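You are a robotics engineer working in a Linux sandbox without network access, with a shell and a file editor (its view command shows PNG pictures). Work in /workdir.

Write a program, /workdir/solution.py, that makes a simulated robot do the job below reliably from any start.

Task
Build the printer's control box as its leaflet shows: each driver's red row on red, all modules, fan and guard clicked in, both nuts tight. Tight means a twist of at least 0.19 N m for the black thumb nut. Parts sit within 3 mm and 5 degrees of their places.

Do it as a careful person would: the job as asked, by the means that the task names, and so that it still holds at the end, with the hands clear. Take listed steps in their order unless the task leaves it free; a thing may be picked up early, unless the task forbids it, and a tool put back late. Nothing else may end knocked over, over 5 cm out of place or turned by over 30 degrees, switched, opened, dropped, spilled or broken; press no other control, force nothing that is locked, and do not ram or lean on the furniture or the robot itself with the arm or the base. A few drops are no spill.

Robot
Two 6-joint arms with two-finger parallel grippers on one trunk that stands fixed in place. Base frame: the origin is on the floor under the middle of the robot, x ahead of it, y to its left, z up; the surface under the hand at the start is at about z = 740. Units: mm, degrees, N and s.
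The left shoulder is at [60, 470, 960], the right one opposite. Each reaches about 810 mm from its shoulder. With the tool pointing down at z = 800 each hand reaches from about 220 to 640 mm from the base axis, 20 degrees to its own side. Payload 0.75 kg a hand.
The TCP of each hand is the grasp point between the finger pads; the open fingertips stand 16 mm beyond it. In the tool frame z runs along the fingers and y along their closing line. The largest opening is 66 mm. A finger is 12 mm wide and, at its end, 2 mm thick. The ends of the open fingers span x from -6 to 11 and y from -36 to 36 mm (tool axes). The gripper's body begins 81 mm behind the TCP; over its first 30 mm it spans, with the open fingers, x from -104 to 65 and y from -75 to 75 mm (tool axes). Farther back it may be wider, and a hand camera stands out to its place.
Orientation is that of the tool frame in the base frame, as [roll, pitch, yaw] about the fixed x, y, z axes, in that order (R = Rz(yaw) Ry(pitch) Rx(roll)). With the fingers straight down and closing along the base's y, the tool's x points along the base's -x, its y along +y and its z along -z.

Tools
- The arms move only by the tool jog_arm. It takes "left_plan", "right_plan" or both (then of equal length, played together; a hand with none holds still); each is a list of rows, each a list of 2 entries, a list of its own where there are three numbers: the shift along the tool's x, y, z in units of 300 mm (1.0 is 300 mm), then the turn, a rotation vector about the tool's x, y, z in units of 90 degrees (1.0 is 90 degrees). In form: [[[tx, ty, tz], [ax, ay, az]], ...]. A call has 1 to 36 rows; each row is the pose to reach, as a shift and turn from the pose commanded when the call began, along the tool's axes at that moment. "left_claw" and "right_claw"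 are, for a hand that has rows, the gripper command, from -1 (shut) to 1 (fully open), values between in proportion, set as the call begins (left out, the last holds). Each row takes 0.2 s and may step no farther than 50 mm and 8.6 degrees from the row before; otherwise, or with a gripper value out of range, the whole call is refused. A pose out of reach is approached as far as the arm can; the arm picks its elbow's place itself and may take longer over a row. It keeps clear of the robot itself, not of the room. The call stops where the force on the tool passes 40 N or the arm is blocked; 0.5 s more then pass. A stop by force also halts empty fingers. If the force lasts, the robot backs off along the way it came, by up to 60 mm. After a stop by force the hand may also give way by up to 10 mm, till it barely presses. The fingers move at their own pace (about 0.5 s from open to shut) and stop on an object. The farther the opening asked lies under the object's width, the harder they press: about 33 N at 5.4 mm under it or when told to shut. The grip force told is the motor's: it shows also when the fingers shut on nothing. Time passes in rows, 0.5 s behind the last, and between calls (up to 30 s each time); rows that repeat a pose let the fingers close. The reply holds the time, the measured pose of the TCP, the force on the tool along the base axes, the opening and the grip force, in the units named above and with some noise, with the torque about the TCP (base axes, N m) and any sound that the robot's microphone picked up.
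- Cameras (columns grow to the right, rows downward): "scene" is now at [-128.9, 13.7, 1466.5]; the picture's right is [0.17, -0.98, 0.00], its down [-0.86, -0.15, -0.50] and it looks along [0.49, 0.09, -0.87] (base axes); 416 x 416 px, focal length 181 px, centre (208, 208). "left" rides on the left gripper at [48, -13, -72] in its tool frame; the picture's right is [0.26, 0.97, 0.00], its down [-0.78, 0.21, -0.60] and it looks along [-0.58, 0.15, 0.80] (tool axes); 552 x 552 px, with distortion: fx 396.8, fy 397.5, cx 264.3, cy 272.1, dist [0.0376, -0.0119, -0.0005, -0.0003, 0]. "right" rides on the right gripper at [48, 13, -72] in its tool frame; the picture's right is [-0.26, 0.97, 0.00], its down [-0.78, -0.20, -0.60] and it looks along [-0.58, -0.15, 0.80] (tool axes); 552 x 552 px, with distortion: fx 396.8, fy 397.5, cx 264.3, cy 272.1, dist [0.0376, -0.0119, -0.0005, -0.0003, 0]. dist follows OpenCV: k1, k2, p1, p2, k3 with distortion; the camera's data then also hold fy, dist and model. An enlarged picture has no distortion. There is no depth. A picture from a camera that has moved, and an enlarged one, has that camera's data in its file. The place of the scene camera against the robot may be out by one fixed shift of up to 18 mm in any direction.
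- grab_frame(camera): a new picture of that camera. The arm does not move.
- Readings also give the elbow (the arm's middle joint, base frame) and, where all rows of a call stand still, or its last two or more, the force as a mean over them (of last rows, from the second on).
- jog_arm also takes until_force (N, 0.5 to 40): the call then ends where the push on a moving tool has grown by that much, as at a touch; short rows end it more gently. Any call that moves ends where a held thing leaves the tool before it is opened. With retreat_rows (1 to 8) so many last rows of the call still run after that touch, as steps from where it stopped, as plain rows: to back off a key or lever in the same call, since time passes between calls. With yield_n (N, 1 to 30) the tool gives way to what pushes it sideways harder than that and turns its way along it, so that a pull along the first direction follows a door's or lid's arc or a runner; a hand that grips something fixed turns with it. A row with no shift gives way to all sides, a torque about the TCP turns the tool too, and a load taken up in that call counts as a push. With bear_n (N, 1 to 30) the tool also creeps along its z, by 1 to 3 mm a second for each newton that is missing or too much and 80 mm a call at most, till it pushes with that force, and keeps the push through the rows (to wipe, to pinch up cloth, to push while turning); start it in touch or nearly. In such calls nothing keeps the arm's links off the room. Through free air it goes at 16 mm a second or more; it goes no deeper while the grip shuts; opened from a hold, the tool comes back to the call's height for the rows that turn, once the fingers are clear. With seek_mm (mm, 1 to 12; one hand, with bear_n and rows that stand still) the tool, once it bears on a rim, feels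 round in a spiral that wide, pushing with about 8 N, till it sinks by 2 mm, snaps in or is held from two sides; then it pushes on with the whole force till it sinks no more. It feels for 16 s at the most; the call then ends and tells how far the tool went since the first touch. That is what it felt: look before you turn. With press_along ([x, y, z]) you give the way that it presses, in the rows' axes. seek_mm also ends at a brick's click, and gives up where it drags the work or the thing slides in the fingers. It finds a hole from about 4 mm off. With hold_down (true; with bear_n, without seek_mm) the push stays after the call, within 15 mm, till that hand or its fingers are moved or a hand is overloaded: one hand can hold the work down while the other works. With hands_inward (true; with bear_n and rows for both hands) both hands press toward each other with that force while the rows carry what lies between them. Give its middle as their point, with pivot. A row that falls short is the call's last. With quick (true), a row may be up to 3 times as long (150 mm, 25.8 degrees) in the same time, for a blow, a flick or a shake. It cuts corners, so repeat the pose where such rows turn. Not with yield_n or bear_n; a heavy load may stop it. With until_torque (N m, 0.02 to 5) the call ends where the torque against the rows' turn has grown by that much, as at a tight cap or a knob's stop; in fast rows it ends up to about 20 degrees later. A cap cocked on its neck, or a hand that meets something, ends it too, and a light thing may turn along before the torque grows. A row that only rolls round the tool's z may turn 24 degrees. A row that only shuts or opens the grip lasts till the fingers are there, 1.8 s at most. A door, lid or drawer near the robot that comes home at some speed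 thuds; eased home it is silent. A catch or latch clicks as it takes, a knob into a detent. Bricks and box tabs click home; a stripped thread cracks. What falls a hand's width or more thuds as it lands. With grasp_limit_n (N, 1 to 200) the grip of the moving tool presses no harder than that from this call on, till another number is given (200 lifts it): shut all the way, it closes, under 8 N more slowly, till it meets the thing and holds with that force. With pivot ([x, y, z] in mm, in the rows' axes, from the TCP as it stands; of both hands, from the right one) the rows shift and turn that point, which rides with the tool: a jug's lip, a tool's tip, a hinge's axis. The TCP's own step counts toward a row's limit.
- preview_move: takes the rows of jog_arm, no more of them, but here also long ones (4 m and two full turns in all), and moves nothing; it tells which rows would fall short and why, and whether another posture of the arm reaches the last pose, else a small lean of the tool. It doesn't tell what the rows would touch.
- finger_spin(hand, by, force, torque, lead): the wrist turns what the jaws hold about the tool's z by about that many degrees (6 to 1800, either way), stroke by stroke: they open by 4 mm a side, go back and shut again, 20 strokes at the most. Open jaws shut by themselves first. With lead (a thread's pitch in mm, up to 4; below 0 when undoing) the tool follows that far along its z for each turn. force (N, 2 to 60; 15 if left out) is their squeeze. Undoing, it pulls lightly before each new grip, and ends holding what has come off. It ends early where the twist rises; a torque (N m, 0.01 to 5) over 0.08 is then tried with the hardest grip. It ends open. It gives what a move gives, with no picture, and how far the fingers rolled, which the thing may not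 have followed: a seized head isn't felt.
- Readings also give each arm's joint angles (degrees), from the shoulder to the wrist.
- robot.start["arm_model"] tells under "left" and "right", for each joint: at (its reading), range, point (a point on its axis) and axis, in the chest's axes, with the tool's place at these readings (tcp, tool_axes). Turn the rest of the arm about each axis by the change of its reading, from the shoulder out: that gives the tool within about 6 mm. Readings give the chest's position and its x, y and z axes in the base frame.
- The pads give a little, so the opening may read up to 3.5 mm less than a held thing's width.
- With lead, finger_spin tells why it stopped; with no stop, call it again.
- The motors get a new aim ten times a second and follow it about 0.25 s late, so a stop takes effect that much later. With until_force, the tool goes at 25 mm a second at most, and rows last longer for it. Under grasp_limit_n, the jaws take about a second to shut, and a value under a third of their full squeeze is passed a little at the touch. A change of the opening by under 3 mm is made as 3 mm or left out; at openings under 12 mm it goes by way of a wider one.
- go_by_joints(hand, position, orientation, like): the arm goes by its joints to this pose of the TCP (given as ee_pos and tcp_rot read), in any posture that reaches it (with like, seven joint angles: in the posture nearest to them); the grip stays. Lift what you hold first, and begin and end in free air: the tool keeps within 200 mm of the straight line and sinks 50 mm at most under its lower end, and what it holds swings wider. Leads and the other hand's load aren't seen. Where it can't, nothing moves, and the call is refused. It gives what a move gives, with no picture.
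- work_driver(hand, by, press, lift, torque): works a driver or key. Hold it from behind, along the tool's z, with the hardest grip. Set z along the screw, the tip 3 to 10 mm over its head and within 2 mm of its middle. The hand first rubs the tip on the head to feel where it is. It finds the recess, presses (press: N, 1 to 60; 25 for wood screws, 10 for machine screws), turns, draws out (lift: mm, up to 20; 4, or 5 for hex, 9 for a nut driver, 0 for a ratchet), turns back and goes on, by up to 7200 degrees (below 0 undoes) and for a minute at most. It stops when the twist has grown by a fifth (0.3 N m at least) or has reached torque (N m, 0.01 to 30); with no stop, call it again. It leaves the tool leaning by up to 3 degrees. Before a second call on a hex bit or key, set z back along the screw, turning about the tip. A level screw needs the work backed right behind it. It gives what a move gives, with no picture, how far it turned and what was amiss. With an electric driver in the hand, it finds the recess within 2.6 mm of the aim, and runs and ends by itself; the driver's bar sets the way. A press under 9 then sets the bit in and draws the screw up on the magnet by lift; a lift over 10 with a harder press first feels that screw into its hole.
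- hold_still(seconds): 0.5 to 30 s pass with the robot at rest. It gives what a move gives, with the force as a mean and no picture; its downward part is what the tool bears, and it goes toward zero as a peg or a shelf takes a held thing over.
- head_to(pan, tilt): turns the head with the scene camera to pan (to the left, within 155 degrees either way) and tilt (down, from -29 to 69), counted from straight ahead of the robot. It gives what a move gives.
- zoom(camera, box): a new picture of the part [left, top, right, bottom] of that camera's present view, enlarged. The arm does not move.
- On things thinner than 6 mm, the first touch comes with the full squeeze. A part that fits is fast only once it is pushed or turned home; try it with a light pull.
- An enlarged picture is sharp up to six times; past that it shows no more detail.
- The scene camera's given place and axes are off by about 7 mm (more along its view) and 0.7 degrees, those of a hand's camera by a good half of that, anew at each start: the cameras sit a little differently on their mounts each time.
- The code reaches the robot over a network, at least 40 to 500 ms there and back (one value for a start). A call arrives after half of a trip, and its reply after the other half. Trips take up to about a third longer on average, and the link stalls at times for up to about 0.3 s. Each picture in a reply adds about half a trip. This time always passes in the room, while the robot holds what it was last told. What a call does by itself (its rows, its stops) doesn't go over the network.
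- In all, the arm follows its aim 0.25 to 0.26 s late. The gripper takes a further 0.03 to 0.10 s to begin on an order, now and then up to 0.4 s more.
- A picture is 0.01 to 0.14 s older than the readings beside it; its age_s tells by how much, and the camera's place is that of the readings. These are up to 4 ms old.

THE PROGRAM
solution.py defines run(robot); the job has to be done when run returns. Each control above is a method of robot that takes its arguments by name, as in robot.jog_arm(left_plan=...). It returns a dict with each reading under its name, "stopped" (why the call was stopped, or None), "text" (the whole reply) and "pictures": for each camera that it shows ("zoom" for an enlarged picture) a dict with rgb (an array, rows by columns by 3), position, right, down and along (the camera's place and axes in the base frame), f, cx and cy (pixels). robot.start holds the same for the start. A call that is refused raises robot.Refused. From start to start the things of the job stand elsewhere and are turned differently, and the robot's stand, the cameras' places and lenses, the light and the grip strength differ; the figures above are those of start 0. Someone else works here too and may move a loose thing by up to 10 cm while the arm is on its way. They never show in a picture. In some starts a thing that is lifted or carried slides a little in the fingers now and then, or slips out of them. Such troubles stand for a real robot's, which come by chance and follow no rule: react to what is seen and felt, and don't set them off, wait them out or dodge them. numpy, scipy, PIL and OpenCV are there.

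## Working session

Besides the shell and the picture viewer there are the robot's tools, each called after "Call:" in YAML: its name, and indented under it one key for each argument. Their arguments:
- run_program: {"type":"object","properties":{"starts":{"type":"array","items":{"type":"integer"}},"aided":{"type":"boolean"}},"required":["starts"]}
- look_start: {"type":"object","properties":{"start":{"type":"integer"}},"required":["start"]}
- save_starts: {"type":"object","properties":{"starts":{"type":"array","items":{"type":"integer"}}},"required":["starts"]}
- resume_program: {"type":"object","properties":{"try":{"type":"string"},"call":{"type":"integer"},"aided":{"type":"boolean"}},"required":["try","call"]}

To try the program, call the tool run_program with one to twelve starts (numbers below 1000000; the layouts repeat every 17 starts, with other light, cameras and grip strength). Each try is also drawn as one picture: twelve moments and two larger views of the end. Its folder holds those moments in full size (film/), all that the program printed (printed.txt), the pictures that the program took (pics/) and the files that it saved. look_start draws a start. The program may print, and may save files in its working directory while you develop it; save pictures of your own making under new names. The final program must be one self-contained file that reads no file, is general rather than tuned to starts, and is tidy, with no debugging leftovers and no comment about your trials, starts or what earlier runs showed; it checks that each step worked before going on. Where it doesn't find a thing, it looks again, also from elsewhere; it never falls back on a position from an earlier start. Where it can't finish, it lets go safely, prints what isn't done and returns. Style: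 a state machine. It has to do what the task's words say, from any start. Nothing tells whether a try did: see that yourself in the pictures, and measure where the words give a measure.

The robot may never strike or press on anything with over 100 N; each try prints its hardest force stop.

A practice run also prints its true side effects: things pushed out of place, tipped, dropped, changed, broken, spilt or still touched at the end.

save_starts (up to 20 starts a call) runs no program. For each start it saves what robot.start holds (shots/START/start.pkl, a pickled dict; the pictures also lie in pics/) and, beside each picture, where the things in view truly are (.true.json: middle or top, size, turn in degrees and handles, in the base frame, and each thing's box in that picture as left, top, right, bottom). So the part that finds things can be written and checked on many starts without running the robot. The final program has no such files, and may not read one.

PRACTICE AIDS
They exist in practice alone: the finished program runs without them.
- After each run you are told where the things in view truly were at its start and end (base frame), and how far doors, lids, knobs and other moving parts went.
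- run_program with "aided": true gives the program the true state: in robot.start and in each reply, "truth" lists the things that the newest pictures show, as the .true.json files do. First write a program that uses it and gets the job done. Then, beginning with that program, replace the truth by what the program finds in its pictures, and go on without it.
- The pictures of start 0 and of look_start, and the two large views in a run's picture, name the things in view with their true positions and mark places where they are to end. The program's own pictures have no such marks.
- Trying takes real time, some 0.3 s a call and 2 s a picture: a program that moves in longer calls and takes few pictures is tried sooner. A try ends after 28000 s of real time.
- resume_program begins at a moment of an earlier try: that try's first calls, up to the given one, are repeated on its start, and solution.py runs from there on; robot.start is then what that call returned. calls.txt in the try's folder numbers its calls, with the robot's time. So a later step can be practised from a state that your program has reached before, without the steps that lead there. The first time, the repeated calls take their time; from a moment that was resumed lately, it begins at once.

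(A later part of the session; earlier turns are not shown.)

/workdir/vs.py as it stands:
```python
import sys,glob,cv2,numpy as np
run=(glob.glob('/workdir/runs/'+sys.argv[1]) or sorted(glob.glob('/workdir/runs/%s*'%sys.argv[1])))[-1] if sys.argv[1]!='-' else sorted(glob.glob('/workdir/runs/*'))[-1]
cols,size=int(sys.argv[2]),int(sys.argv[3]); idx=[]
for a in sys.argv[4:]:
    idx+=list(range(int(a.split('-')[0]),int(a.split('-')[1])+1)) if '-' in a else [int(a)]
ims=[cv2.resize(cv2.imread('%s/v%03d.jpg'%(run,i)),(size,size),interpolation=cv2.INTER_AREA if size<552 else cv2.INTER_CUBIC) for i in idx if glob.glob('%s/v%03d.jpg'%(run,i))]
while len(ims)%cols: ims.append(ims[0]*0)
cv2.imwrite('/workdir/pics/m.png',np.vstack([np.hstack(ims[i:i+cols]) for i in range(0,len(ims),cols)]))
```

Call:
run_program:
  starts: [129,130,131,132,133,134,135,136,137,138,139,140]

```text
start 129: the program ran to its end; ended at 1900 s after 927 calls; force stops 0; side effects: none; picture: runs/076_start129/film.png
truly, at the start (base frame, mm): steel base plate middle [479.0, 74.0, 775.0], turned -93.0 degrees; main board middle [391.0, 338.0, 766.0], turned -61.0 degrees; vented hood middle [642.0, 315.0, 772.0], turned -90.0 degrees; spacer sleeve middle [605.0, -36.0, 766.0], turned 101.0 degrees; spacer sleeve middle [615.0, -87.0, 766.0], turned 101.0 degrees; motor driver middle [472.0, -103.0, 761.0], turned -72.0 degrees; motor driver middle [485.0, -141.0, 761.0], turned -72.0 degrees; motor driver middle [497.0, -179.0, 761.0], turned -72.0 degrees; motor driver middle [509.0, -217.0, 761.0], turned -72.0 degrees; motor driver middle [466.0, -231.0, 761.0], turned -72.0 degrees; radio module middle [429.0, -117.0, 757.0], turned -72.0 degrees; heat sink middle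 [441.0, -155.0, 758.0], turned -72.0 degrees; heater relay middle [453.0, -193.0, 759.0], turned -72.0 degrees; terminal block middle [385.0, -131.0, 759.0], turned -72.0 degrees; terminal block middle [397.0, -169.0, 759.0], turned -72.0 degrees; red blade fuse middle [410.0, -207.0, 760.0], turned -72.0 degrees
truly, at the end (base frame, mm): steel base plate middle [303.0, 54.0, 775.0], turned -88.0 degrees; main board middle [303.0, 53.0, 770.0], turned -88.0 degrees; vented hood middle [302.0, 54.0, 780.0], turned -88.0 degrees; spacer sleeve middle [300.0, 133.0, 780.0], turned 124.0 degrees; spacer sleeve middle [306.0, -26.0, 780.0], turned 174.0 degrees; radio module middle [301.0, 94.0, 769.0], turned -87.0 degrees; terminal block middle [258.0, 113.0, 772.0], turned -88.0 degrees; cooling fan middle [302.0, 54.0, 813.0], turned 3.0 degrees; fan guard middle [302.0, 54.0, 821.0], turned -88.0 degrees; black thumb nut middle [305.0, -26.0, 810.0], turned 132.0 degrees; black thumb nut middle [300.0, 134.0, 810.0], turned 91.0 degrees; poppy pane middle [433.0, -430.0, 792.0], turned -90.0 degrees; poppy pane middle [469.0, -430.0, 792.0], turned -90.0 degrees; board rest middle [391.0, 338.0, 747.0], turned -61.0 degrees; poppy pane middle [505.0, -430.0, 792.0], turned -90.0 degrees; lantern base middle [485.0, -590.0, 760.0], turned -90.0 degrees
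c927 The control box is built.
done 3279s

start 130: the program ran to its end; ended at 1831 s after 918 calls; force stops 0; side effects: none; picture: runs/076_start130/film.png
truly, at the start (base frame, mm): steel base plate middle [465.0, 70.0, 775.0], turned -94.0 degrees; main board middle [347.0, 300.0, 766.0], turned -107.0 degrees; vented hood middle [631.0, 330.0, 772.0], turned -89.0 degrees; spacer sleeve middle [674.0, -55.0, 766.0], turned 65.0 degrees; motor driver middle [513.0, -150.0, 761.0], turned -112.0 degrees; motor driver middle [498.0, -187.0, 761.0], turned -112.0 degrees; motor driver middle [483.0, -224.0, 761.0], turned -112.0 degrees; motor driver middle [468.0, -261.0, 761.0], turned -112.0 degrees; motor driver middle [425.0, -244.0, 761.0], turned -112.0 degrees; radio module middle [471.0, -133.0, 757.0], turned -112.0 degrees; heat sink middle [456.0, -170.0, 758.0], turned -112.0 degrees; heater relay middle [441.0, -207.0, 759.0], turned -112.0 degrees; terminal block middle [428.0, -115.0, 759.0], turned -112.0 degrees; terminal block middle [413.0, -152.0, 759.0], turned -112.0 degrees; red blade fuse middle [398.0, -189.0, 760.0], turned -112.0 degrees; cooling fan middle [633.0, 161.0, 750.0], turned -77.0 degrees
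truly, at the end (base frame, mm): steel base plate middle [304.0, 37.0, 775.0], turned -93.0 degrees; main board middle [304.0, 37.0, 770.0], turned -92.0 degrees; vented hood middle [305.0, 37.0, 780.0], turned -93.0 degrees; spacer sleeve middle [308.0, 117.0, 780.0], turned 102.0 degrees; radio module middle [306.0, 78.0, 769.0], turned -92.0 degrees; terminal block middle [265.0, 100.0, 772.0], turned -92.0 degrees; terminal block middle [263.0, 68.0, 772.0], turned -92.0 degrees; cooling fan middle [305.0, 37.0, 813.0], turned -92.0 degrees; fan guard middle [305.0, 37.0, 821.0], turned -93.0 degrees; black thumb nut middle [300.0, -43.0, 810.0], turned 108.0 degrees; black thumb nut middle [308.0, 117.0, 810.0], turned 111.0 degrees; poppy pane middle [433.0, -430.0, 792.0], turned -90.0 degrees; poppy pane middle [469.0, -430.0, 792.0], turned -90.0 degrees; poppy pane middle [505.0, -430.0, 792.0], turned -90.0 degrees; board rest middle [347.0, 300.0, 747.0], turned -107.0 degrees; lantern base middle [485.0, -590.0, 760.0], turned -90.0 degrees
c918 The control box is built.
done 3009s

start 131: the program ran to its end; ended at 2151 s after 934 calls; force stops 0; side effects: none; picture: runs/076_start131/film.png
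truly, at the start (base frame, mm): steel base plate middle [480.0, 63.0, 775.0], turned -91.0 degrees; main board middle [428.0, 355.0, 766.0], turned -104.0 degrees; vented hood middle [671.0, 326.0, 772.0], turned -85.0 degrees; spacer sleeve middle [563.0, -109.0, 766.0], turned 91.0 degrees; motor driver middle [487.0, -108.0, 761.0], turned -98.0 degrees; motor driver middle [481.0, -148.0, 761.0], turned -98.0 degrees; motor driver middle [476.0, -188.0, 761.0], turned -98.0 degrees; motor driver middle [471.0, -227.0, 761.0], turned -98.0 degrees; motor driver middle [425.0, -221.0, 761.0], turned -98.0 degrees; radio module middle [441.0, -102.0, 757.0], turned -98.0 degrees; heat sink middle [436.0, -142.0, 758.0], turned -98.0 degrees; heater relay middle [430.0, -182.0, 759.0], turned -98.0 degrees; terminal block middle [395.0, -96.0, 759.0], turned -98.0 degrees; terminal block middle [390.0, -136.0, 759.0], turned -98.0 degrees; red blade fuse middle [385.0, -176.0, 760.0], turned -98.0 degrees; cooling fan middle [609.0, 157.0, 750.0], turned -103.0 degrees
truly, at the end (base frame, mm): steel base plate middle [292.0, 63.0, 775.0], turned -92.0 degrees; main board middle [291.0, 62.0, 770.0], turned -92.0 degrees; vented hood middle [291.0, 62.0, 780.0], turned -93.0 degrees; heat sink middle [291.0, 62.0, 771.0], turned -91.0 degrees; heater relay middle [290.0, 20.0, 772.0], turned -91.0 degrees; terminal block middle [252.0, 126.0, 772.0], turned -92.0 degrees; terminal block middle [251.0, 94.0, 772.0], turned -91.0 degrees; red blade fuse middle [249.0, 34.0, 772.0], turned -92.0 degrees; cooling fan middle [291.0, 62.0, 813.0], turned 176.0 degrees; fan guard middle [291.0, 62.0, 821.0], turned -4.0 degrees; black thumb nut middle [295.0, 143.0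, 810.0], turned 140.0 degrees; black thumb nut middle [288.0, -17.0, 810.0], turned 122.0 degrees; poppy pane middle [433.0, -430.0, 792.0], turned -90.0 degrees; poppy pane middle [469.0, -430.0, 792.0], turned -90.0 degrees; poppy pane middle [505.0, -430.0, 792.0], turned -90.0 degrees; lantern base middle [485.0, -590.0, 760.0], turned -90.0 degrees
c83 main board: the left arm was stopped in row 7 (left hand): the held thing left the tool; the commanded pose is now the measured one
c934 The control box is built.
done 3470s

start 132: the program ran to its end; ended at 1757 s after 908 calls; force stops 0; side effects: none; picture: runs/076_start132/film.png
truly, at the start (base frame, mm): steel base plate middle [479.0, 66.0, 775.0], turned -83.0 degrees; main board middle [373.0, 297.0, 766.0], turned -94.0 degrees; vented hood middle [642.0, 315.0, 772.0], turned -90.0 degrees; spacer sleeve middle [637.0, -36.0, 766.0], turned 95.0 degrees; motor driver middle [521.0, -136.0, 761.0], turned -116.0 degrees; motor driver middle [503.0, -172.0, 761.0], turned -116.0 degrees; motor driver middle [486.0, -208.0, 761.0], turned -116.0 degrees; motor driver middle [468.0, -244.0, 761.0], turned -116.0 degrees; motor driver middle [427.0, -224.0, 761.0], turned -116.0 degrees; radio module middle [479.0, -116.0, 757.0], turned -116.0 degrees; heat sink middle [462.0, -152.0, 758.0], turned -116.0 degrees; heater relay middle [444.0, -188.0, 759.0], turned -116.0 degrees; terminal block middle [438.0, -96.0, 759.0], turned -116.0 degrees; terminal block middle [420.0, -132.0, 759.0], turned -116.0 degrees; cooling fan middle [615.0, 118.0, 750.0], turned -81.0 degrees; fan guard middle [621.0, 33.0, 745.0], turned -110.0 degrees
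truly, at the end (base frame, mm): steel base plate middle [300.0, 43.0, 775.0], turned -86.0 degrees; main board middle [299.0, 42.0, 770.0], turned -85.0 degrees; vented hood middle [299.0, 43.0, 780.0], turned -85.0 degrees; spacer sleeve middle [293.0, 123.0, 780.0], turned 149.0 degrees; radio module middle [296.0, 84.0, 769.0], turned -85.0 degrees; heat sink middle [299.0, 42.0, 771.0], turned -85.0 degrees; terminal block middle [252.0, 101.0, 772.0], turned -85.0 degrees; terminal block middle [255.0, 69.0, 772.0], turned -85.0 degrees; cooling fan middle [299.0, 43.0, 813.0], turned -85.0 degrees; fan guard middle [299.0, 43.0, 821.0], turned -85.0 degrees; black thumb nut middle [306.0, -37.0, 810.0], turned 106.0 degrees; black thumb nut middle [293.0, 123.0, 810.0], turned 85.0 degrees; poppy pane middle [433.0, -430.0, 792.0], turned -90.0 degrees; poppy pane middle [469.0, -430.0, 792.0], turned -90.0 degrees; poppy pane middle [505.0, -430.0, 792.0], turned -90.0 degrees; lantern base middle [485.0, -590.0, 760.0], turned -90.0 degrees
c908 The control box is built.
done 3036s

start 133: the program ran to its end; ended at 1986 s after 1004 calls; force stops 0; side effects: none; picture: runs/076_start133/film.png
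truly, at the start (base frame, mm): steel base plate middle [468.0, 81.0, 775.0], turned -95.0 degrees; main board middle [400.0, 346.0, 766.0], turned -112.0 degrees; vented hood middle [628.0, 319.0, 772.0], turned -90.0 degrees; spacer sleeve middle [642.0, -38.0, 766.0], turned 68.0 degrees; spacer sleeve middle [623.0, -87.0, 766.0], turned 68.0 degrees; motor driver middle [423.0, -88.0, 761.0], turned -59.0 degrees; motor driver middle [444.0, -122.0, 761.0], turned -59.0 degrees; motor driver middle [465.0, -156.0, 761.0], turned -59.0 degrees; motor driver middle [486.0, -190.0, 761.0], turned -59.0 degrees; motor driver middle [446.0, -214.0, 761.0], turned -59.0 degrees; radio module middle [384.0, -112.0, 757.0], turned -59.0 degrees; heat sink middle [405.0, -146.0, 758.0], turned -59.0 degrees; heater relay middle [425.0, -180.0, 759.0], turned -59.0 degrees; terminal block middle [345.0, -136.0, 759.0], turned -59.0 degrees; terminal block middle [365.0, -170.0, 759.0], turned -59.0 degrees; red blade fuse middle [386.0, -204.0, 760.0], turned -59.0 degrees
truly, at the end (base frame, mm): steel base plate middle [304.0, 62.0, 775.0], turned -90.0 degrees; main board middle [305.0, 63.0, 770.0], turned -89.0 degrees; vented hood middle [304.0, 62.0, 780.0], turned -90.0 degrees; spacer sleeve middle [304.0, 142.0, 780.0], turned 99.0 degrees; motor driver middle [346.0, 122.0, 774.0], turned -89.0 degrees; motor driver middle [346.0, 93.0, 774.0], turned -88.0 degrees; radio module middle [304.0, 105.0, 770.0], turned -89.0 degrees; cooling fan middle [304.0, 62.0, 813.0], turned -90.0 degrees; fan guard middle [304.0, 62.0, 821.0], turned 0.0 degrees; black thumb nut middle [304.0, 142.0, 810.0], turned 82.0 degrees; black thumb nut middle [305.0, -18.0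, 810.0], turned 122.0 degrees; poppy pane middle [434.0, -430.0, 792.0], turned -90.0 degrees; poppy pane middle [470.0, -430.0, 792.0], turned -90.0 degrees; poppy pane middle [506.0, -430.0, 792.0], turned -90.0 degrees; board rest middle [400.0, 346.0, 747.0], turned -112.0 degrees; lantern base middle [485.0, -590.0, 760.0], turned -90.0 degrees
c1004 The control box is built.
done 3414s

start 134: the program ran to its end; ended at 1880 s after 981 calls; force stops 0; side effects: none; picture: runs/076_start134/film.png
truly, at the start (base frame, mm): steel base plate middle [461.0, 99.0, 775.0], turned -96.0 degrees; main board middle [372.0, 330.0, 766.0], turned -69.0 degrees; vented hood middle [649.0, 369.0, 772.0], turned -101.0 degrees; spacer sleeve middle [612.0, -35.0, 766.0], turned 91.0 degrees; spacer sleeve middle [613.0, -87.0, 766.0], turned 91.0 degrees; motor driver middle [488.0, -92.0, 761.0], turned -111.0 degrees; motor driver middle [473.0, -130.0, 761.0], turned -111.0 degrees; motor driver middle [459.0, -167.0, 761.0], turned -111.0 degrees; motor driver middle [445.0, -204.0, 761.0], turned -111.0 degrees; motor driver middle [402.0, -188.0, 761.0], turned -111.0 degrees; radio module middle [445.0, -76.0, 757.0], turned -111.0 degrees; heat sink middle [430.0, -113.0, 758.0], turned -111.0 degrees; heater relay middle [416.0, -150.0, 759.0], turned -111.0 degrees; terminal block middle [402.0, -59.0, 759.0], turned -111.0 degrees; terminal block middle [387.0, -97.0, 759.0], turned -111.0 degrees; red blade fuse middle [373.0, -134.0, 760.0], turned -111.0 degrees
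truly, at the end (base frame, mm): steel base plate middle [299.0, 92.0, 775.0], turned -95.0 degrees; main board middle [299.0, 91.0, 770.0], turned -95.0 degrees; vented hood middle [298.0, 91.0, 780.0], turned -95.0 degrees; radio module middle [302.0, 133.0, 769.0], turned -95.0 degrees; heat sink middle [299.0, 91.0, 771.0], turned -95.0 degrees; terminal block middle [262.0, 157.0, 772.0], turned -95.0 degrees; terminal block middle [259.0, 125.0, 772.0], turned -95.0 degrees; cooling fan middle [298.0, 91.0, 813.0], turned -95.0 degrees; fan guard middle [298.0, 91.0, 821.0], turned -94.0 degrees; black thumb nut middle [291.0, 12.0, 810.0], turned 115.0 degrees; black thumb nut middle [306.0, 171.0, 810.0], turned 136.0 degrees; poppy pane middle [433.0, -430.0, 792.0], turned -90.0 degrees; poppy pane middle [469.0, -430.0, 792.0], turned -90.0 degrees; poppy pane middle [505.0, -430.0, 792.0], turned -90.0 degrees; board rest middle [372.0, 330.0, 747.0], turned -69.0 degrees; lantern base middle [485.0, -590.0, 760.0], turned -90.0 degrees
c981 The control box is built.
done 3148s

start 135: the program ran to its end; ended at 2058 s after 1051 calls; force stops 0; side effects: none; picture: runs/076_start135/film.png
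truly, at the start (base frame, mm): steel base plate middle [452.0, 62.0, 775.0], turned -91.0 degrees; main board middle [437.0, 329.0, 766.0], turned -72.0 degrees; vented hood middle [648.0, 360.0, 772.0], turned -77.0 degrees; spacer sleeve middle [610.0, -23.0, 766.0], turned 92.0 degrees; motor driver middle [537.0, -171.0, 761.0], turned -87.0 degrees; motor driver middle [540.0, -211.0, 761.0], turned -87.0 degrees; motor driver middle [542.0, -251.0, 761.0], turned -87.0 degrees; motor driver middle [496.0, -253.0, 761.0], turned -87.0 degrees; radio module middle [489.0, -133.0, 757.0], turned -87.0 degrees; heat sink middle [491.0, -173.0, 758.0], turned -87.0 degrees; heater relay middle [494.0, -213.0, 759.0], turned -87.0 degrees; terminal block middle [443.0, -136.0, 759.0], turned -87.0 degrees; terminal block middle [445.0, -176.0, 759.0], turned -87.0 degrees; red blade fuse middle [448.0, -216.0, 760.0], turned -87.0 degrees; yellow blade fuse middle [450.0, -256.0, 760.0], turned -87.0 degrees; cooling fan middle [628.0, 172.0, 750.0], turned -109.0 degrees
truly, at the end (base frame, mm): steel base plate middle [303.0, 29.0, 775.0], turned -87.0 degrees; main board middle [303.0, 29.0, 770.0], turned -87.0 degrees; vented hood middle [302.0, 30.0, 780.0], turned -87.0 degrees; spacer sleeve middle [299.0, 109.0, 780.0], turned 135.0 degrees; terminal block middle [258.0, 88.0, 772.0], turned -87.0 degrees; cooling fan middle [302.0, 30.0, 813.0], turned -178.0 degrees; fan guard middle [302.0, 30.0, 821.0], turned -88.0 degrees; black thumb nut middle [299.0, 109.0, 810.0], turned 89.0 degrees; black thumb nut middle [307.0, -50.0, 810.0], turned 134.0 degrees; poppy pane middle [433.0, -430.0, 792.0], turned -90.0 degrees; poppy pane middle [469.0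, -430.0, 792.0], turned -90.0 degrees; poppy pane middle [505.0, -430.0, 792.0], turned -90.0 degrees; lantern base middle [485.0, -590.0, 760.0], turned -90.0 degrees; panel rack middle [485.0, -430.0, 750.0], turned -90.0 degrees; folded yellow t-shirt middle [382.0, 785.0, 771.0], turned -89.0 degrees; poppy pane middle [537.0, -430.0, 792.0], turned -90.0 degrees
c1051 The control box is built.
done 3661s

start 136: the program ran to its end; ended at 1937 s after 1009 calls; force stops 0; side effects: none; picture: runs/076_start136/film.png
truly, at the start (base frame, mm): steel base plate middle [487.0, 72.0, 775.0], turned -87.0 degrees; main board middle [472.0, 343.0, 766.0], turned -94.0 degrees; vented hood middle [635.0, 305.0, 772.0], turned -86.0 degrees; spacer sleeve middle [614.0, -47.0, 766.0], turned 107.0 degrees; spacer sleeve middle [630.0, -97.0, 766.0], turned 107.0 degrees; motor driver middle [478.0, -81.0, 761.0], turned -69.0 degrees; motor driver middle [492.0, -118.0, 761.0], turned -69.0 degrees; motor driver middle [507.0, -155.0, 761.0], turned -69.0 degrees; motor driver middle [521.0, -193.0, 761.0], turned -69.0 degrees; motor driver middle [478.0, -209.0, 761.0], turned -69.0 degrees; radio module middle [435.0, -97.0, 757.0], turned -69.0 degrees; heat sink middle [449.0, -135.0, 758.0], turned -69.0 degrees; heater relay middle [464.0, -172.0, 759.0], turned -69.0 degrees; terminal block middle [392.0, -114.0, 759.0], turned -69.0 degrees; terminal block middle [406.0, -151.0, 759.0], turned -69.0 degrees; red blade fuse middle [421.0, -189.0, 760.0], turned -69.0 degrees
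truly, at the end (base frame, mm): steel base plate middle [298.0, 57.0, 775.0], turned -87.0 degrees; main board middle [298.0, 57.0, 770.0], turned -86.0 degrees; vented hood middle [298.0, 58.0, 780.0], turned -86.0 degrees; spacer sleeve middle [294.0, 137.0, 780.0], turned 149.0 degrees; radio module middle [295.0, 98.0, 769.0], turned -86.0 degrees; heat sink middle [298.0, 57.0, 771.0], turned -86.0 degrees; terminal block middle [252.0, 116.0, 772.0], turned -86.0 degrees; cooling fan middle [298.0, 58.0, 813.0], turned -87.0 degrees; fan guard middle [298.0, 58.0, 821.0], turned -88.0 degrees; black thumb nut middle [302.0, -23.0, 810.0], turned 117.0 degrees; black thumb nut middle [293.0, 137.0, 810.0], turned 97.0 degrees; poppy pane middle [433.0, -430.0, 792.0], turned -90.0 degrees; poppy pane middle [469.0, -430.0, 792.0], turned -90.0 degrees; poppy pane middle [505.0, -430.0, 792.0], turned -90.0 degrees; lantern base middle [485.0, -590.0, 760.0], turned -90.0 degrees; panel rack middle [485.0, -430.0, 750.0], turned -90.0 degrees
c82 main board: it is not seen in the fingers
c1009 The control box is built.
done 3314s

start 137: the program ran to its end; ended at 2035 s after 933 calls; force stops 0; side effects: none; picture: runs/076_start137/film.png
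truly, at the start (base frame, mm): steel base plate middle [476.0, 78.0, 775.0], turned -82.0 degrees; main board middle [401.0, 328.0, 766.0], turned -122.0 degrees; vented hood middle [681.0, 306.0, 772.0], turned -99.0 degrees; spacer sleeve middle [629.0, -37.0, 766.0], turned 77.0 degrees; motor driver middle [516.0, -184.0, 761.0], turned -59.0 degrees; motor driver middle [477.0, -208.0, 761.0], turned -59.0 degrees; radio module middle [415.0, -105.0, 757.0], turned -59.0 degrees; heat sink middle [436.0, -139.0, 758.0], turned -59.0 degrees; heater relay middle [456.0, -174.0, 759.0], turned -59.0 degrees; terminal block middle [376.0, -128.0, 759.0], turned -59.0 degrees; terminal block middle [396.0, -163.0, 759.0], turned -59.0 degrees; yellow blade fuse middle [437.0, -231.0, 760.0], turned -59.0 degrees; cooling fan middle [618.0, 140.0, 750.0], turned -93.0 degrees; fan guard middle [622.0, 78.0, 745.0], turned -86.0 degrees; poppy pane middle [433.0, -430.0, 792.0], turned -90.0 degrees; poppy pane middle [469.0, -430.0, 792.0], turned -90.0 degrees
truly, at the end (base frame, mm): steel base plate middle [299.0, 57.0, 775.0], turned -87.0 degrees; main board middle [299.0, 57.0, 770.0], turned -86.0 degrees; vented hood middle [299.0, 58.0, 780.0], turned -86.0 degrees; spacer sleeve middle [295.0, 137.0, 780.0], turned 121.0 degrees; radio module middle [296.0, 98.0, 769.0], turned -86.0 degrees; heat sink middle [299.0, 57.0, 771.0], turned -86.0 degrees; terminal block middle [253.0, 116.0, 772.0], turned -86.0 degrees; terminal block middle [255.0, 84.0, 772.0], turned -86.0 degrees; cooling fan middle [299.0, 58.0, 813.0], turned -86.0 degrees; fan guard middle [299.0, 58.0, 821.0], turned 94.0 degrees; black thumb nut middle [304.0, -23.0, 810.0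], turned 75.0 degrees; poppy pane middle [433.0, -430.0, 792.0], turned -90.0 degrees; poppy pane middle [469.0, -430.0, 792.0], turned -90.0 degrees; poppy pane middle [505.0, -430.0, 792.0], turned -90.0 degrees; lantern base middle [485.0, -590.0, 760.0], turned -90.0 degrees; board rest middle [401.0, 328.0, 747.0], turned -122.0 degrees
c933 The control box is built.
done 3421s

start 138: the program ran to its end; ended at 1866 s after 993 calls; force stops 0; side effects: none; picture: runs/076_start138/film.png
truly, at the start (base frame, mm): steel base plate middle [450.0, 79.0, 775.0], turned -88.0 degrees; main board middle [448.0, 350.0, 766.0], turned -95.0 degrees; vented hood middle [627.0, 304.0, 772.0], turned -90.0 degrees; spacer sleeve middle [633.0, -17.0, 766.0], turned 89.0 degrees; spacer sleeve middle [632.0, -69.0, 766.0], turned 89.0 degrees; motor driver middle [503.0, -100.0, 761.0], turned -81.0 degrees; motor driver middle [516.0, -179.0, 761.0], turned -81.0 degrees; motor driver middle [523.0, -218.0, 761.0], turned -81.0 degrees; motor driver middle [478.0, -226.0, 761.0], turned -81.0 degrees; radio module middle [458.0, -107.0, 757.0], turned -81.0 degrees; heat sink middle [464.0, -147.0, 758.0], turned -81.0 degrees; heater relay middle [471.0, -186.0, 759.0], turned -81.0 degrees; terminal block middle [413.0, -115.0, 759.0], turned -81.0 degrees; terminal block middle [419.0, -154.0, 759.0], turned -81.0 degrees; red blade fuse middle [426.0, -194.0, 760.0], turned -81.0 degrees; yellow blade fuse middle [432.0, -233.0, 760.0], turned -81.0 degrees
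truly, at the end (base frame, mm): steel base plate middle [295.0, 42.0, 775.0], turned -90.0 degrees; main board middle [295.0, 42.0, 770.0], turned -90.0 degrees; vented hood middle [295.0, 43.0, 780.0], turned -91.0 degrees; spacer sleeve middle [295.0, 122.0, 780.0], turned 124.0 degrees; spacer sleeve middle [295.0, -37.0, 780.0], turned 140.0 degrees; radio module middle [295.0, 84.0, 769.0], turned -89.0 degrees; heat sink middle [295.0, 42.0, 771.0], turned -89.0 degrees; terminal block middle [253.0, 104.0, 772.0], turned -90.0 degrees; cooling fan middle [295.0, 43.0, 813.0], turned -90.0 degrees; fan guard middle [295.0, 43.0, 821.0], turned 89.0 degrees; black thumb nut middle [295.0, -38.0, 810.0], turned 124.0 degrees; poppy pane middle [434.0, -430.0, 792.0], turned -90.0 degrees; poppy pane middle [470.0, -430.0, 792.0], turned -90.0 degrees; poppy pane middle [506.0, -430.0, 792.0], turned -90.0 degrees; lantern base middle [485.0, -590.0, 760.0], turned -90.0 degrees; panel rack middle [485.0, -430.0, 750.0], turned -90.0 degrees
c993 The control box is built.
done 3208s

start 139: the program ran to its end; ended at 1910 s after 934 calls; force stops 0; side effects: none; picture: runs/076_start139/film.png
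truly, at the start (base frame, mm): steel base plate middle [448.0, 72.0, 775.0], turned -100.0 degrees; main board middle [360.0, 321.0, 766.0], turned -87.0 degrees; vented hood middle [694.0, 313.0, 772.0], turned -99.0 degrees; spacer sleeve middle [574.0, -34.0, 766.0], turned 94.0 degrees; motor driver middle [426.0, -91.0, 761.0], turned -81.0 degrees; motor driver middle [432.0, -130.0, 761.0], turned -81.0 degrees; motor driver middle [438.0, -170.0, 761.0], turned -81.0 degrees; motor driver middle [445.0, -209.0, 761.0], turned -81.0 degrees; motor driver middle [399.0, -217.0, 761.0], turned -81.0 degrees; radio module middle [380.0, -98.0, 757.0], turned -81.0 degrees; heat sink middle [387.0, -137.0, 758.0], turned -81.0 degrees; heater relay middle [393.0, -177.0, 759.0], turned -81.0 degrees; terminal block middle [335.0, -105.0, 759.0], turned -81.0 degrees; terminal block middle [341.0, -145.0, 759.0], turned -81.0 degrees; red blade fuse middle [347.0, -184.0, 760.0], turned -81.0 degrees; yellow blade fuse middle [354.0, -224.0, 760.0], turned -81.0 degrees
truly, at the end (base frame, mm): steel base plate middle [293.0, 74.0, 775.0], turned -99.0 degrees; main board middle [293.0, 74.0, 770.0], turned -99.0 degrees; vented hood middle [293.0, 74.0, 780.0], turned -99.0 degrees; spacer sleeve middle [306.0, 153.0, 780.0], turned 134.0 degrees; motor driver middle [343.0, 124.0, 774.0], turned -99.0 degrees; motor driver middle [339.0, 96.0, 774.0], turned -98.0 degrees; radio module middle [299.0, 115.0, 769.0], turned -98.0 degrees; heat sink middle [293.0, 74.0, 771.0], turned -99.0 degrees; terminal block middle [261.0, 141.0, 772.0], turned -99.0 degrees; terminal block middle [256.0, 110.0, 772.0], turned -99.0 degrees; cooling fan middle [293.0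, 74.0, 813.0], turned 170.0 degrees; fan guard middle [293.0, 74.0, 821.0], turned 79.0 degrees; black thumb nut middle [280.0, -5.0, 810.0], turned 75.0 degrees; black thumb nut middle [306.0, 153.0, 810.0], turned 125.0 degrees; poppy pane middle [433.0, -430.0, 792.0], turned -90.0 degrees; poppy pane middle [469.0, -430.0, 792.0], turned -90.0 degrees
c934 The control box is built.
done 3145s

start 140: the program ran to its end; ended at 1852 s after 872 calls; force stops 0; side effects: none; picture: runs/076_start140/film.png
truly, at the start (base frame, mm): steel base plate middle [455.0, 71.0, 775.0], turned -95.0 degrees; main board middle [421.0, 302.0, 766.0], turned -89.0 degrees; vented hood middle [665.0, 333.0, 772.0], turned -72.0 degrees; spacer sleeve middle [597.0, -40.0, 766.0], turned 107.0 degrees; spacer sleeve middle [612.0, -90.0, 766.0], turned 107.0 degrees; motor driver middle [518.0, -133.0, 761.0], turned -100.0 degrees; motor driver middle [512.0, -172.0, 761.0], turned -100.0 degrees; motor driver middle [505.0, -212.0, 761.0], turned -100.0 degrees; motor driver middle [498.0, -251.0, 761.0], turned -100.0 degrees; motor driver middle [452.0, -243.0, 761.0], turned -100.0 degrees; radio module middle [473.0, -125.0, 757.0], turned -100.0 degrees; heat sink middle [466.0, -164.0, 758.0], turned -100.0 degrees; heater relay middle [459.0, -204.0, 759.0], turned -100.0 degrees; terminal block middle [428.0, -117.0, 759.0], turned -100.0 degrees; terminal block middle [421.0, -157.0, 759.0], turned -100.0 degrees; red blade fuse middle [414.0, -196.0, 760.0], turned -100.0 degrees
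truly, at the end (base frame, mm): steel base plate middle [304.0, 54.0, 775.0], turned -91.0 degrees; main board middle [304.0, 53.0, 770.0], turned -90.0 degrees; vented hood middle [304.0, 54.0, 780.0], turned -90.0 degrees; spacer sleeve middle [304.0, 134.0, 780.0], turned 147.0 degrees; radio module middle [304.0, 95.0, 769.0], turned -90.0 degrees; terminal block middle [262.0, 115.0, 772.0], turned -90.0 degrees; cooling fan middle [304.0, 54.0, 813.0], turned -90.0 degrees; fan guard middle [304.0, 54.0, 821.0], turned -90.0 degrees; black thumb nut middle [305.0, 134.0, 810.0], turned 134.0 degrees; black thumb nut middle [303.0, -26.0, 810.0], turned 70.0 degrees; poppy pane middle [433.0, -430.0, 792.0], turned -90.0 degrees; poppy pane middle [469.0, -430.0, 792.0], turned -90.0 degrees; poppy pane middle [505.0, -430.0, 792.0], turned -90.0 degrees; lantern base middle [485.0, -590.0, 760.0], turned -90.0 degrees; panel rack middle [485.0, -430.0, 750.0], turned -90.0 degrees; folded yellow t-shirt middle [382.0, 785.0, 771.0], turned -89.0 degrees
c872 The control box is built.
done 2980s
```

```bash
cd /workdir; for r in runs/076_*; do echo "$(basename $r): $(grep -c 'heard: snap' $r/log.txt) snaps; $(grep -o 'heard: [a-z, ]*' $r/log.txt | grep -v 'heard: snap$' | tr '\n' ' ') $(grep '^-- \(retry\|back_off\|search\|refind\|recover\|put_back\|set_down\|rake\|fetch\)' $r/log.txt | sed 's/^-- //; s/ *$//' | sort | uniq -c | awk '{$1=$1; printf "%s; ",$0}')"; done; grep -h "twist" runs/076_*/log.txt | awk '{for(i=1;i<=NF;i++) if($i=="twist" && $(i+1)>0.33) print $(i+1)}' | sort | uniq -c | tr '\n' ' '
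```

```text
076_start129: 14 snaps;  1 back_off driver 3; 1 fetch fan guard; 1 search fan guard; 
076_start130: 14 snaps;  1 back_off driver 1; 1 back_off heat sink; 1 back_off left sleeve; 1 back_off main board; 1 retry driver 1; 
076_start131: 14 snaps;  1 back_off driver 2; 1 back_off driver 4; 1 back_off heater relay; 1 back_off left terminal block; 1 fetch fan guard; 1 recover main board; 1 refind main board; 1 search fan guard; 
076_start132: 14 snaps;  1 back_off driver 2; 1 back_off heater relay; 1 back_off left sleeve; 1 back_off right terminal block; 1 retry left sleeve; 
076_start133: 14 snaps;  2 back_off driver 4; 1 back_off main board; 1 back_off radio module; 1 back_off red fuse; 1 back_off right sleeve; 1 back_off right terminal block; 1 fetch fan; 1 fetch fan guard; 2 search fan; 1 search fan guard; 
076_start134: 14 snaps;  2 back_off driver 2; 1 back_off driver 3; 1 back_off driver 4; 1 back_off heater relay; 1 back_off left sleeve; 3 back_off radio module; 1 fetch fan guard; 1 retry left sleeve; 1 retry radio module; 1 search fan guard; 
076_start135: 14 snaps;  7 back_off driver 1; 4 back_off fan guard; 4 back_off right sleeve; 1 back_off right terminal block; 5 retry driver 1; 4 retry fan guard; 4 retry right sleeve; 
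076_start136: 14 snaps;  1 back_off driver 3; 1 back_off left nut; 1 back_off left sleeve; 1 back_off radio module; 2 back_off right terminal block; 1 fetch fan guard; 1 recover main board; 1 retry left nut; 1 search fan guard; 1 set_down main board; 
076_start137: 14 snaps;  1 back_off driver 2; 2 back_off radio module; 
076_start138: 14 snaps;  1 back_off driver 1; 3 back_off driver 3; 1 back_off driver 4; 1 back_off heater relay; 1 back_off left terminal block; 1 back_off main board; 1 back_off red fuse; 1 back_off right sleeve; 1 back_off right terminal block; 1 retry driver 3; 1 retry right terminal block; 
076_start139: 14 snaps;  1 back_off heater relay; 1 back_off left sleeve; 1 back_off left terminal block; 1 back_off radio module; 1 back_off right sleeve; 1 retry right sleeve; 
076_start140: 14 snaps;  1 back_off driver 5; 1 back_off heater relay; 1 fetch fan guard; 1 search fan guard; 
      9 0.34       5 0.35       2 0.36       7 0.37       3 0.38       3 0.39       2 0.40       1 0.41       2 0.43       2 0.44       2 0.45       1 0.46       2 0.47       1 0.48       1 0.50 
```

View /workdir/runs/076_start131/film.png

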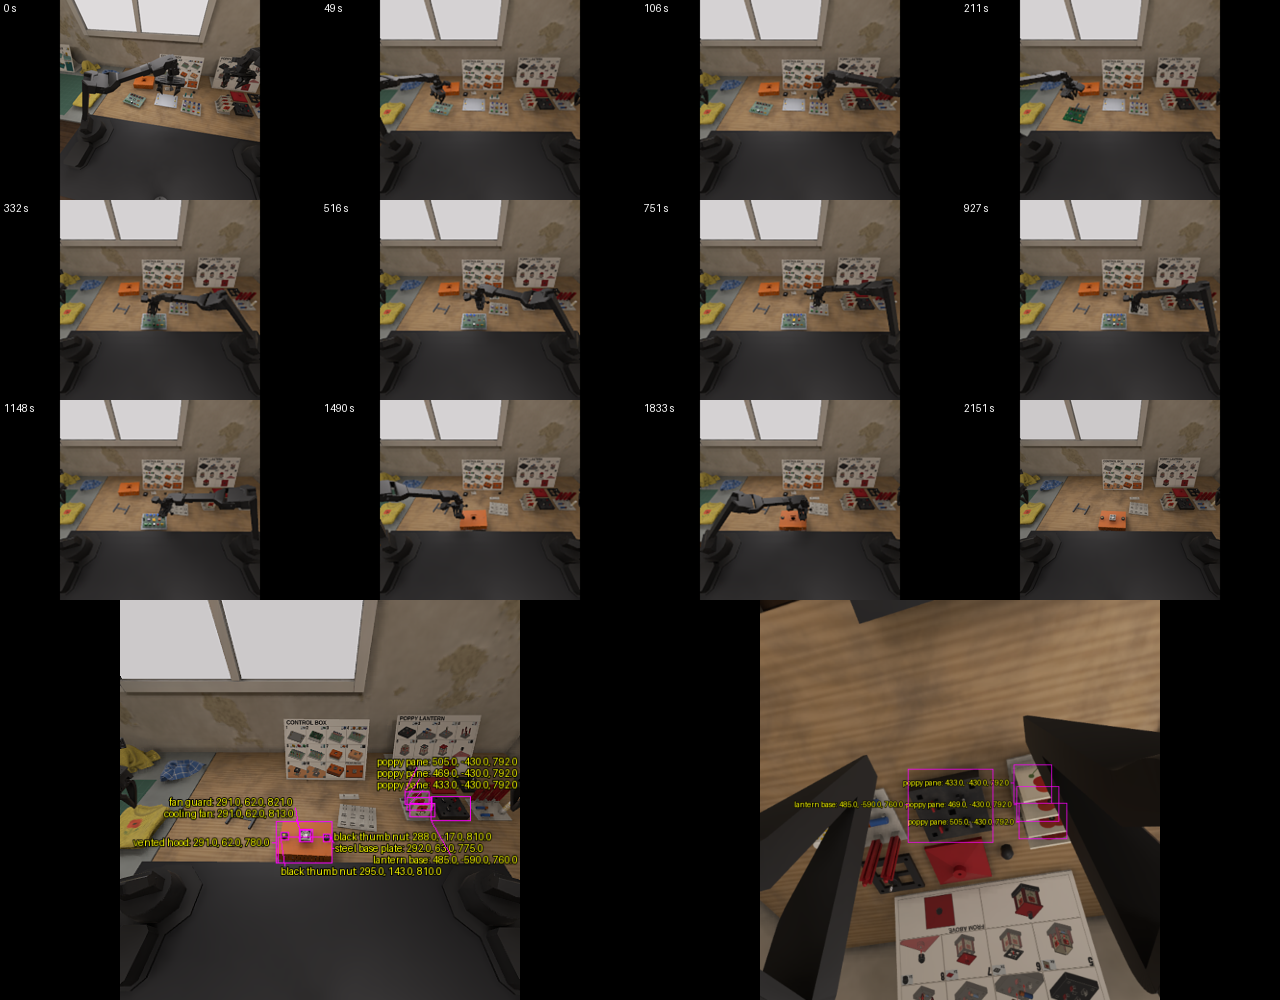

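```bash
cd /workdir; grep -n -A14 "^-- approach fan " runs/076_start137/log.txt | grep " v[0-9]" | head -8; grep -A12 "^-- approach left sleeve" runs/076_start137/log.txt | grep " v[0-9]" | head -3;  grep -A12 "^-- preview hood" runs/076_start137/log.txt | grep " v[0-9]" | head -3; ls pics | head -40
```

```text
1334-   v271 c852 look doubt 20 share 0.81 moved [ 1.65  1.49 -1.07  0.01  0.07  0.46] 0.3s
1336-   v272 c854 look doubt 3 share 0.78 moved [-0.45  0.15 -0.65  0.06 -0.01  0.  ] 0.2s
1344-   v273 c860 look_in_hand doubt 2 share 0.73 moved [-0.04  0.23 -0.29 -0.19 -0.02 -0.17] 0.2s
1377-   v280 c879 look doubt 20 share 0.78 moved [ 2.08  1.91 -0.82  0.01  0.17  0.11] 0.3s
1383-   v281 c881 look doubt 20 share 0.78 moved [-0.98 -0.49 -0.86 -0.05  0.56 -0.23] 0.3s
1385-   v282 c883 look doubt 3 share 0.69 moved [ 0.63  0.16 -0.77  0.01  0.62  0.11] 0.2s
1393-   v283 c889 look_in_hand doubt 2 share 0.66 moved [-0.62  0.18 -0.22 -0.24  0.06 -0.04] 0.3s
1416-   v285 c904 look doubt 20 share 0.80 moved [-0.12  1.52 -0.55 -0.02  0.08 -0.82] 0.3s
   v167 c441 look doubt 20 share 0.72 moved [ 0.68  2.14  0.38  0.02  0.43 -0.24] 0.2s
   v168 c443 look doubt 20 share 0.75 moved [-0.22 -0.28  0.48  0.02  0.52  0.11] 0.2s
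   v169 c445 look doubt 3 share 0.78 moved [ 0.11  0.57  0.2  -0.1   0.48 -0.24] 0.1s
   v204 c531 look doubt 10 share 0.69 moved [ 1.3   1.16  1.8  -0.1  -0.24 -0.33] 0.2s
   v205 c533 look doubt 20 share 0.69 moved [ 1.47  2.56 -2.12 -0.03  0.03  0.25] 0.2s
   v206 c535 look doubt 3 share 0.57 moved [ 0.41  0.   -2.13  0.13  0.01  0.23] 0.2s
a.png
b.png
m.png
m1.png
m2.png
```

```bash
cd /workdir; python vs.py 076_start137 3 552 271 272 285 204 280 282
```

```text
(no output)
```

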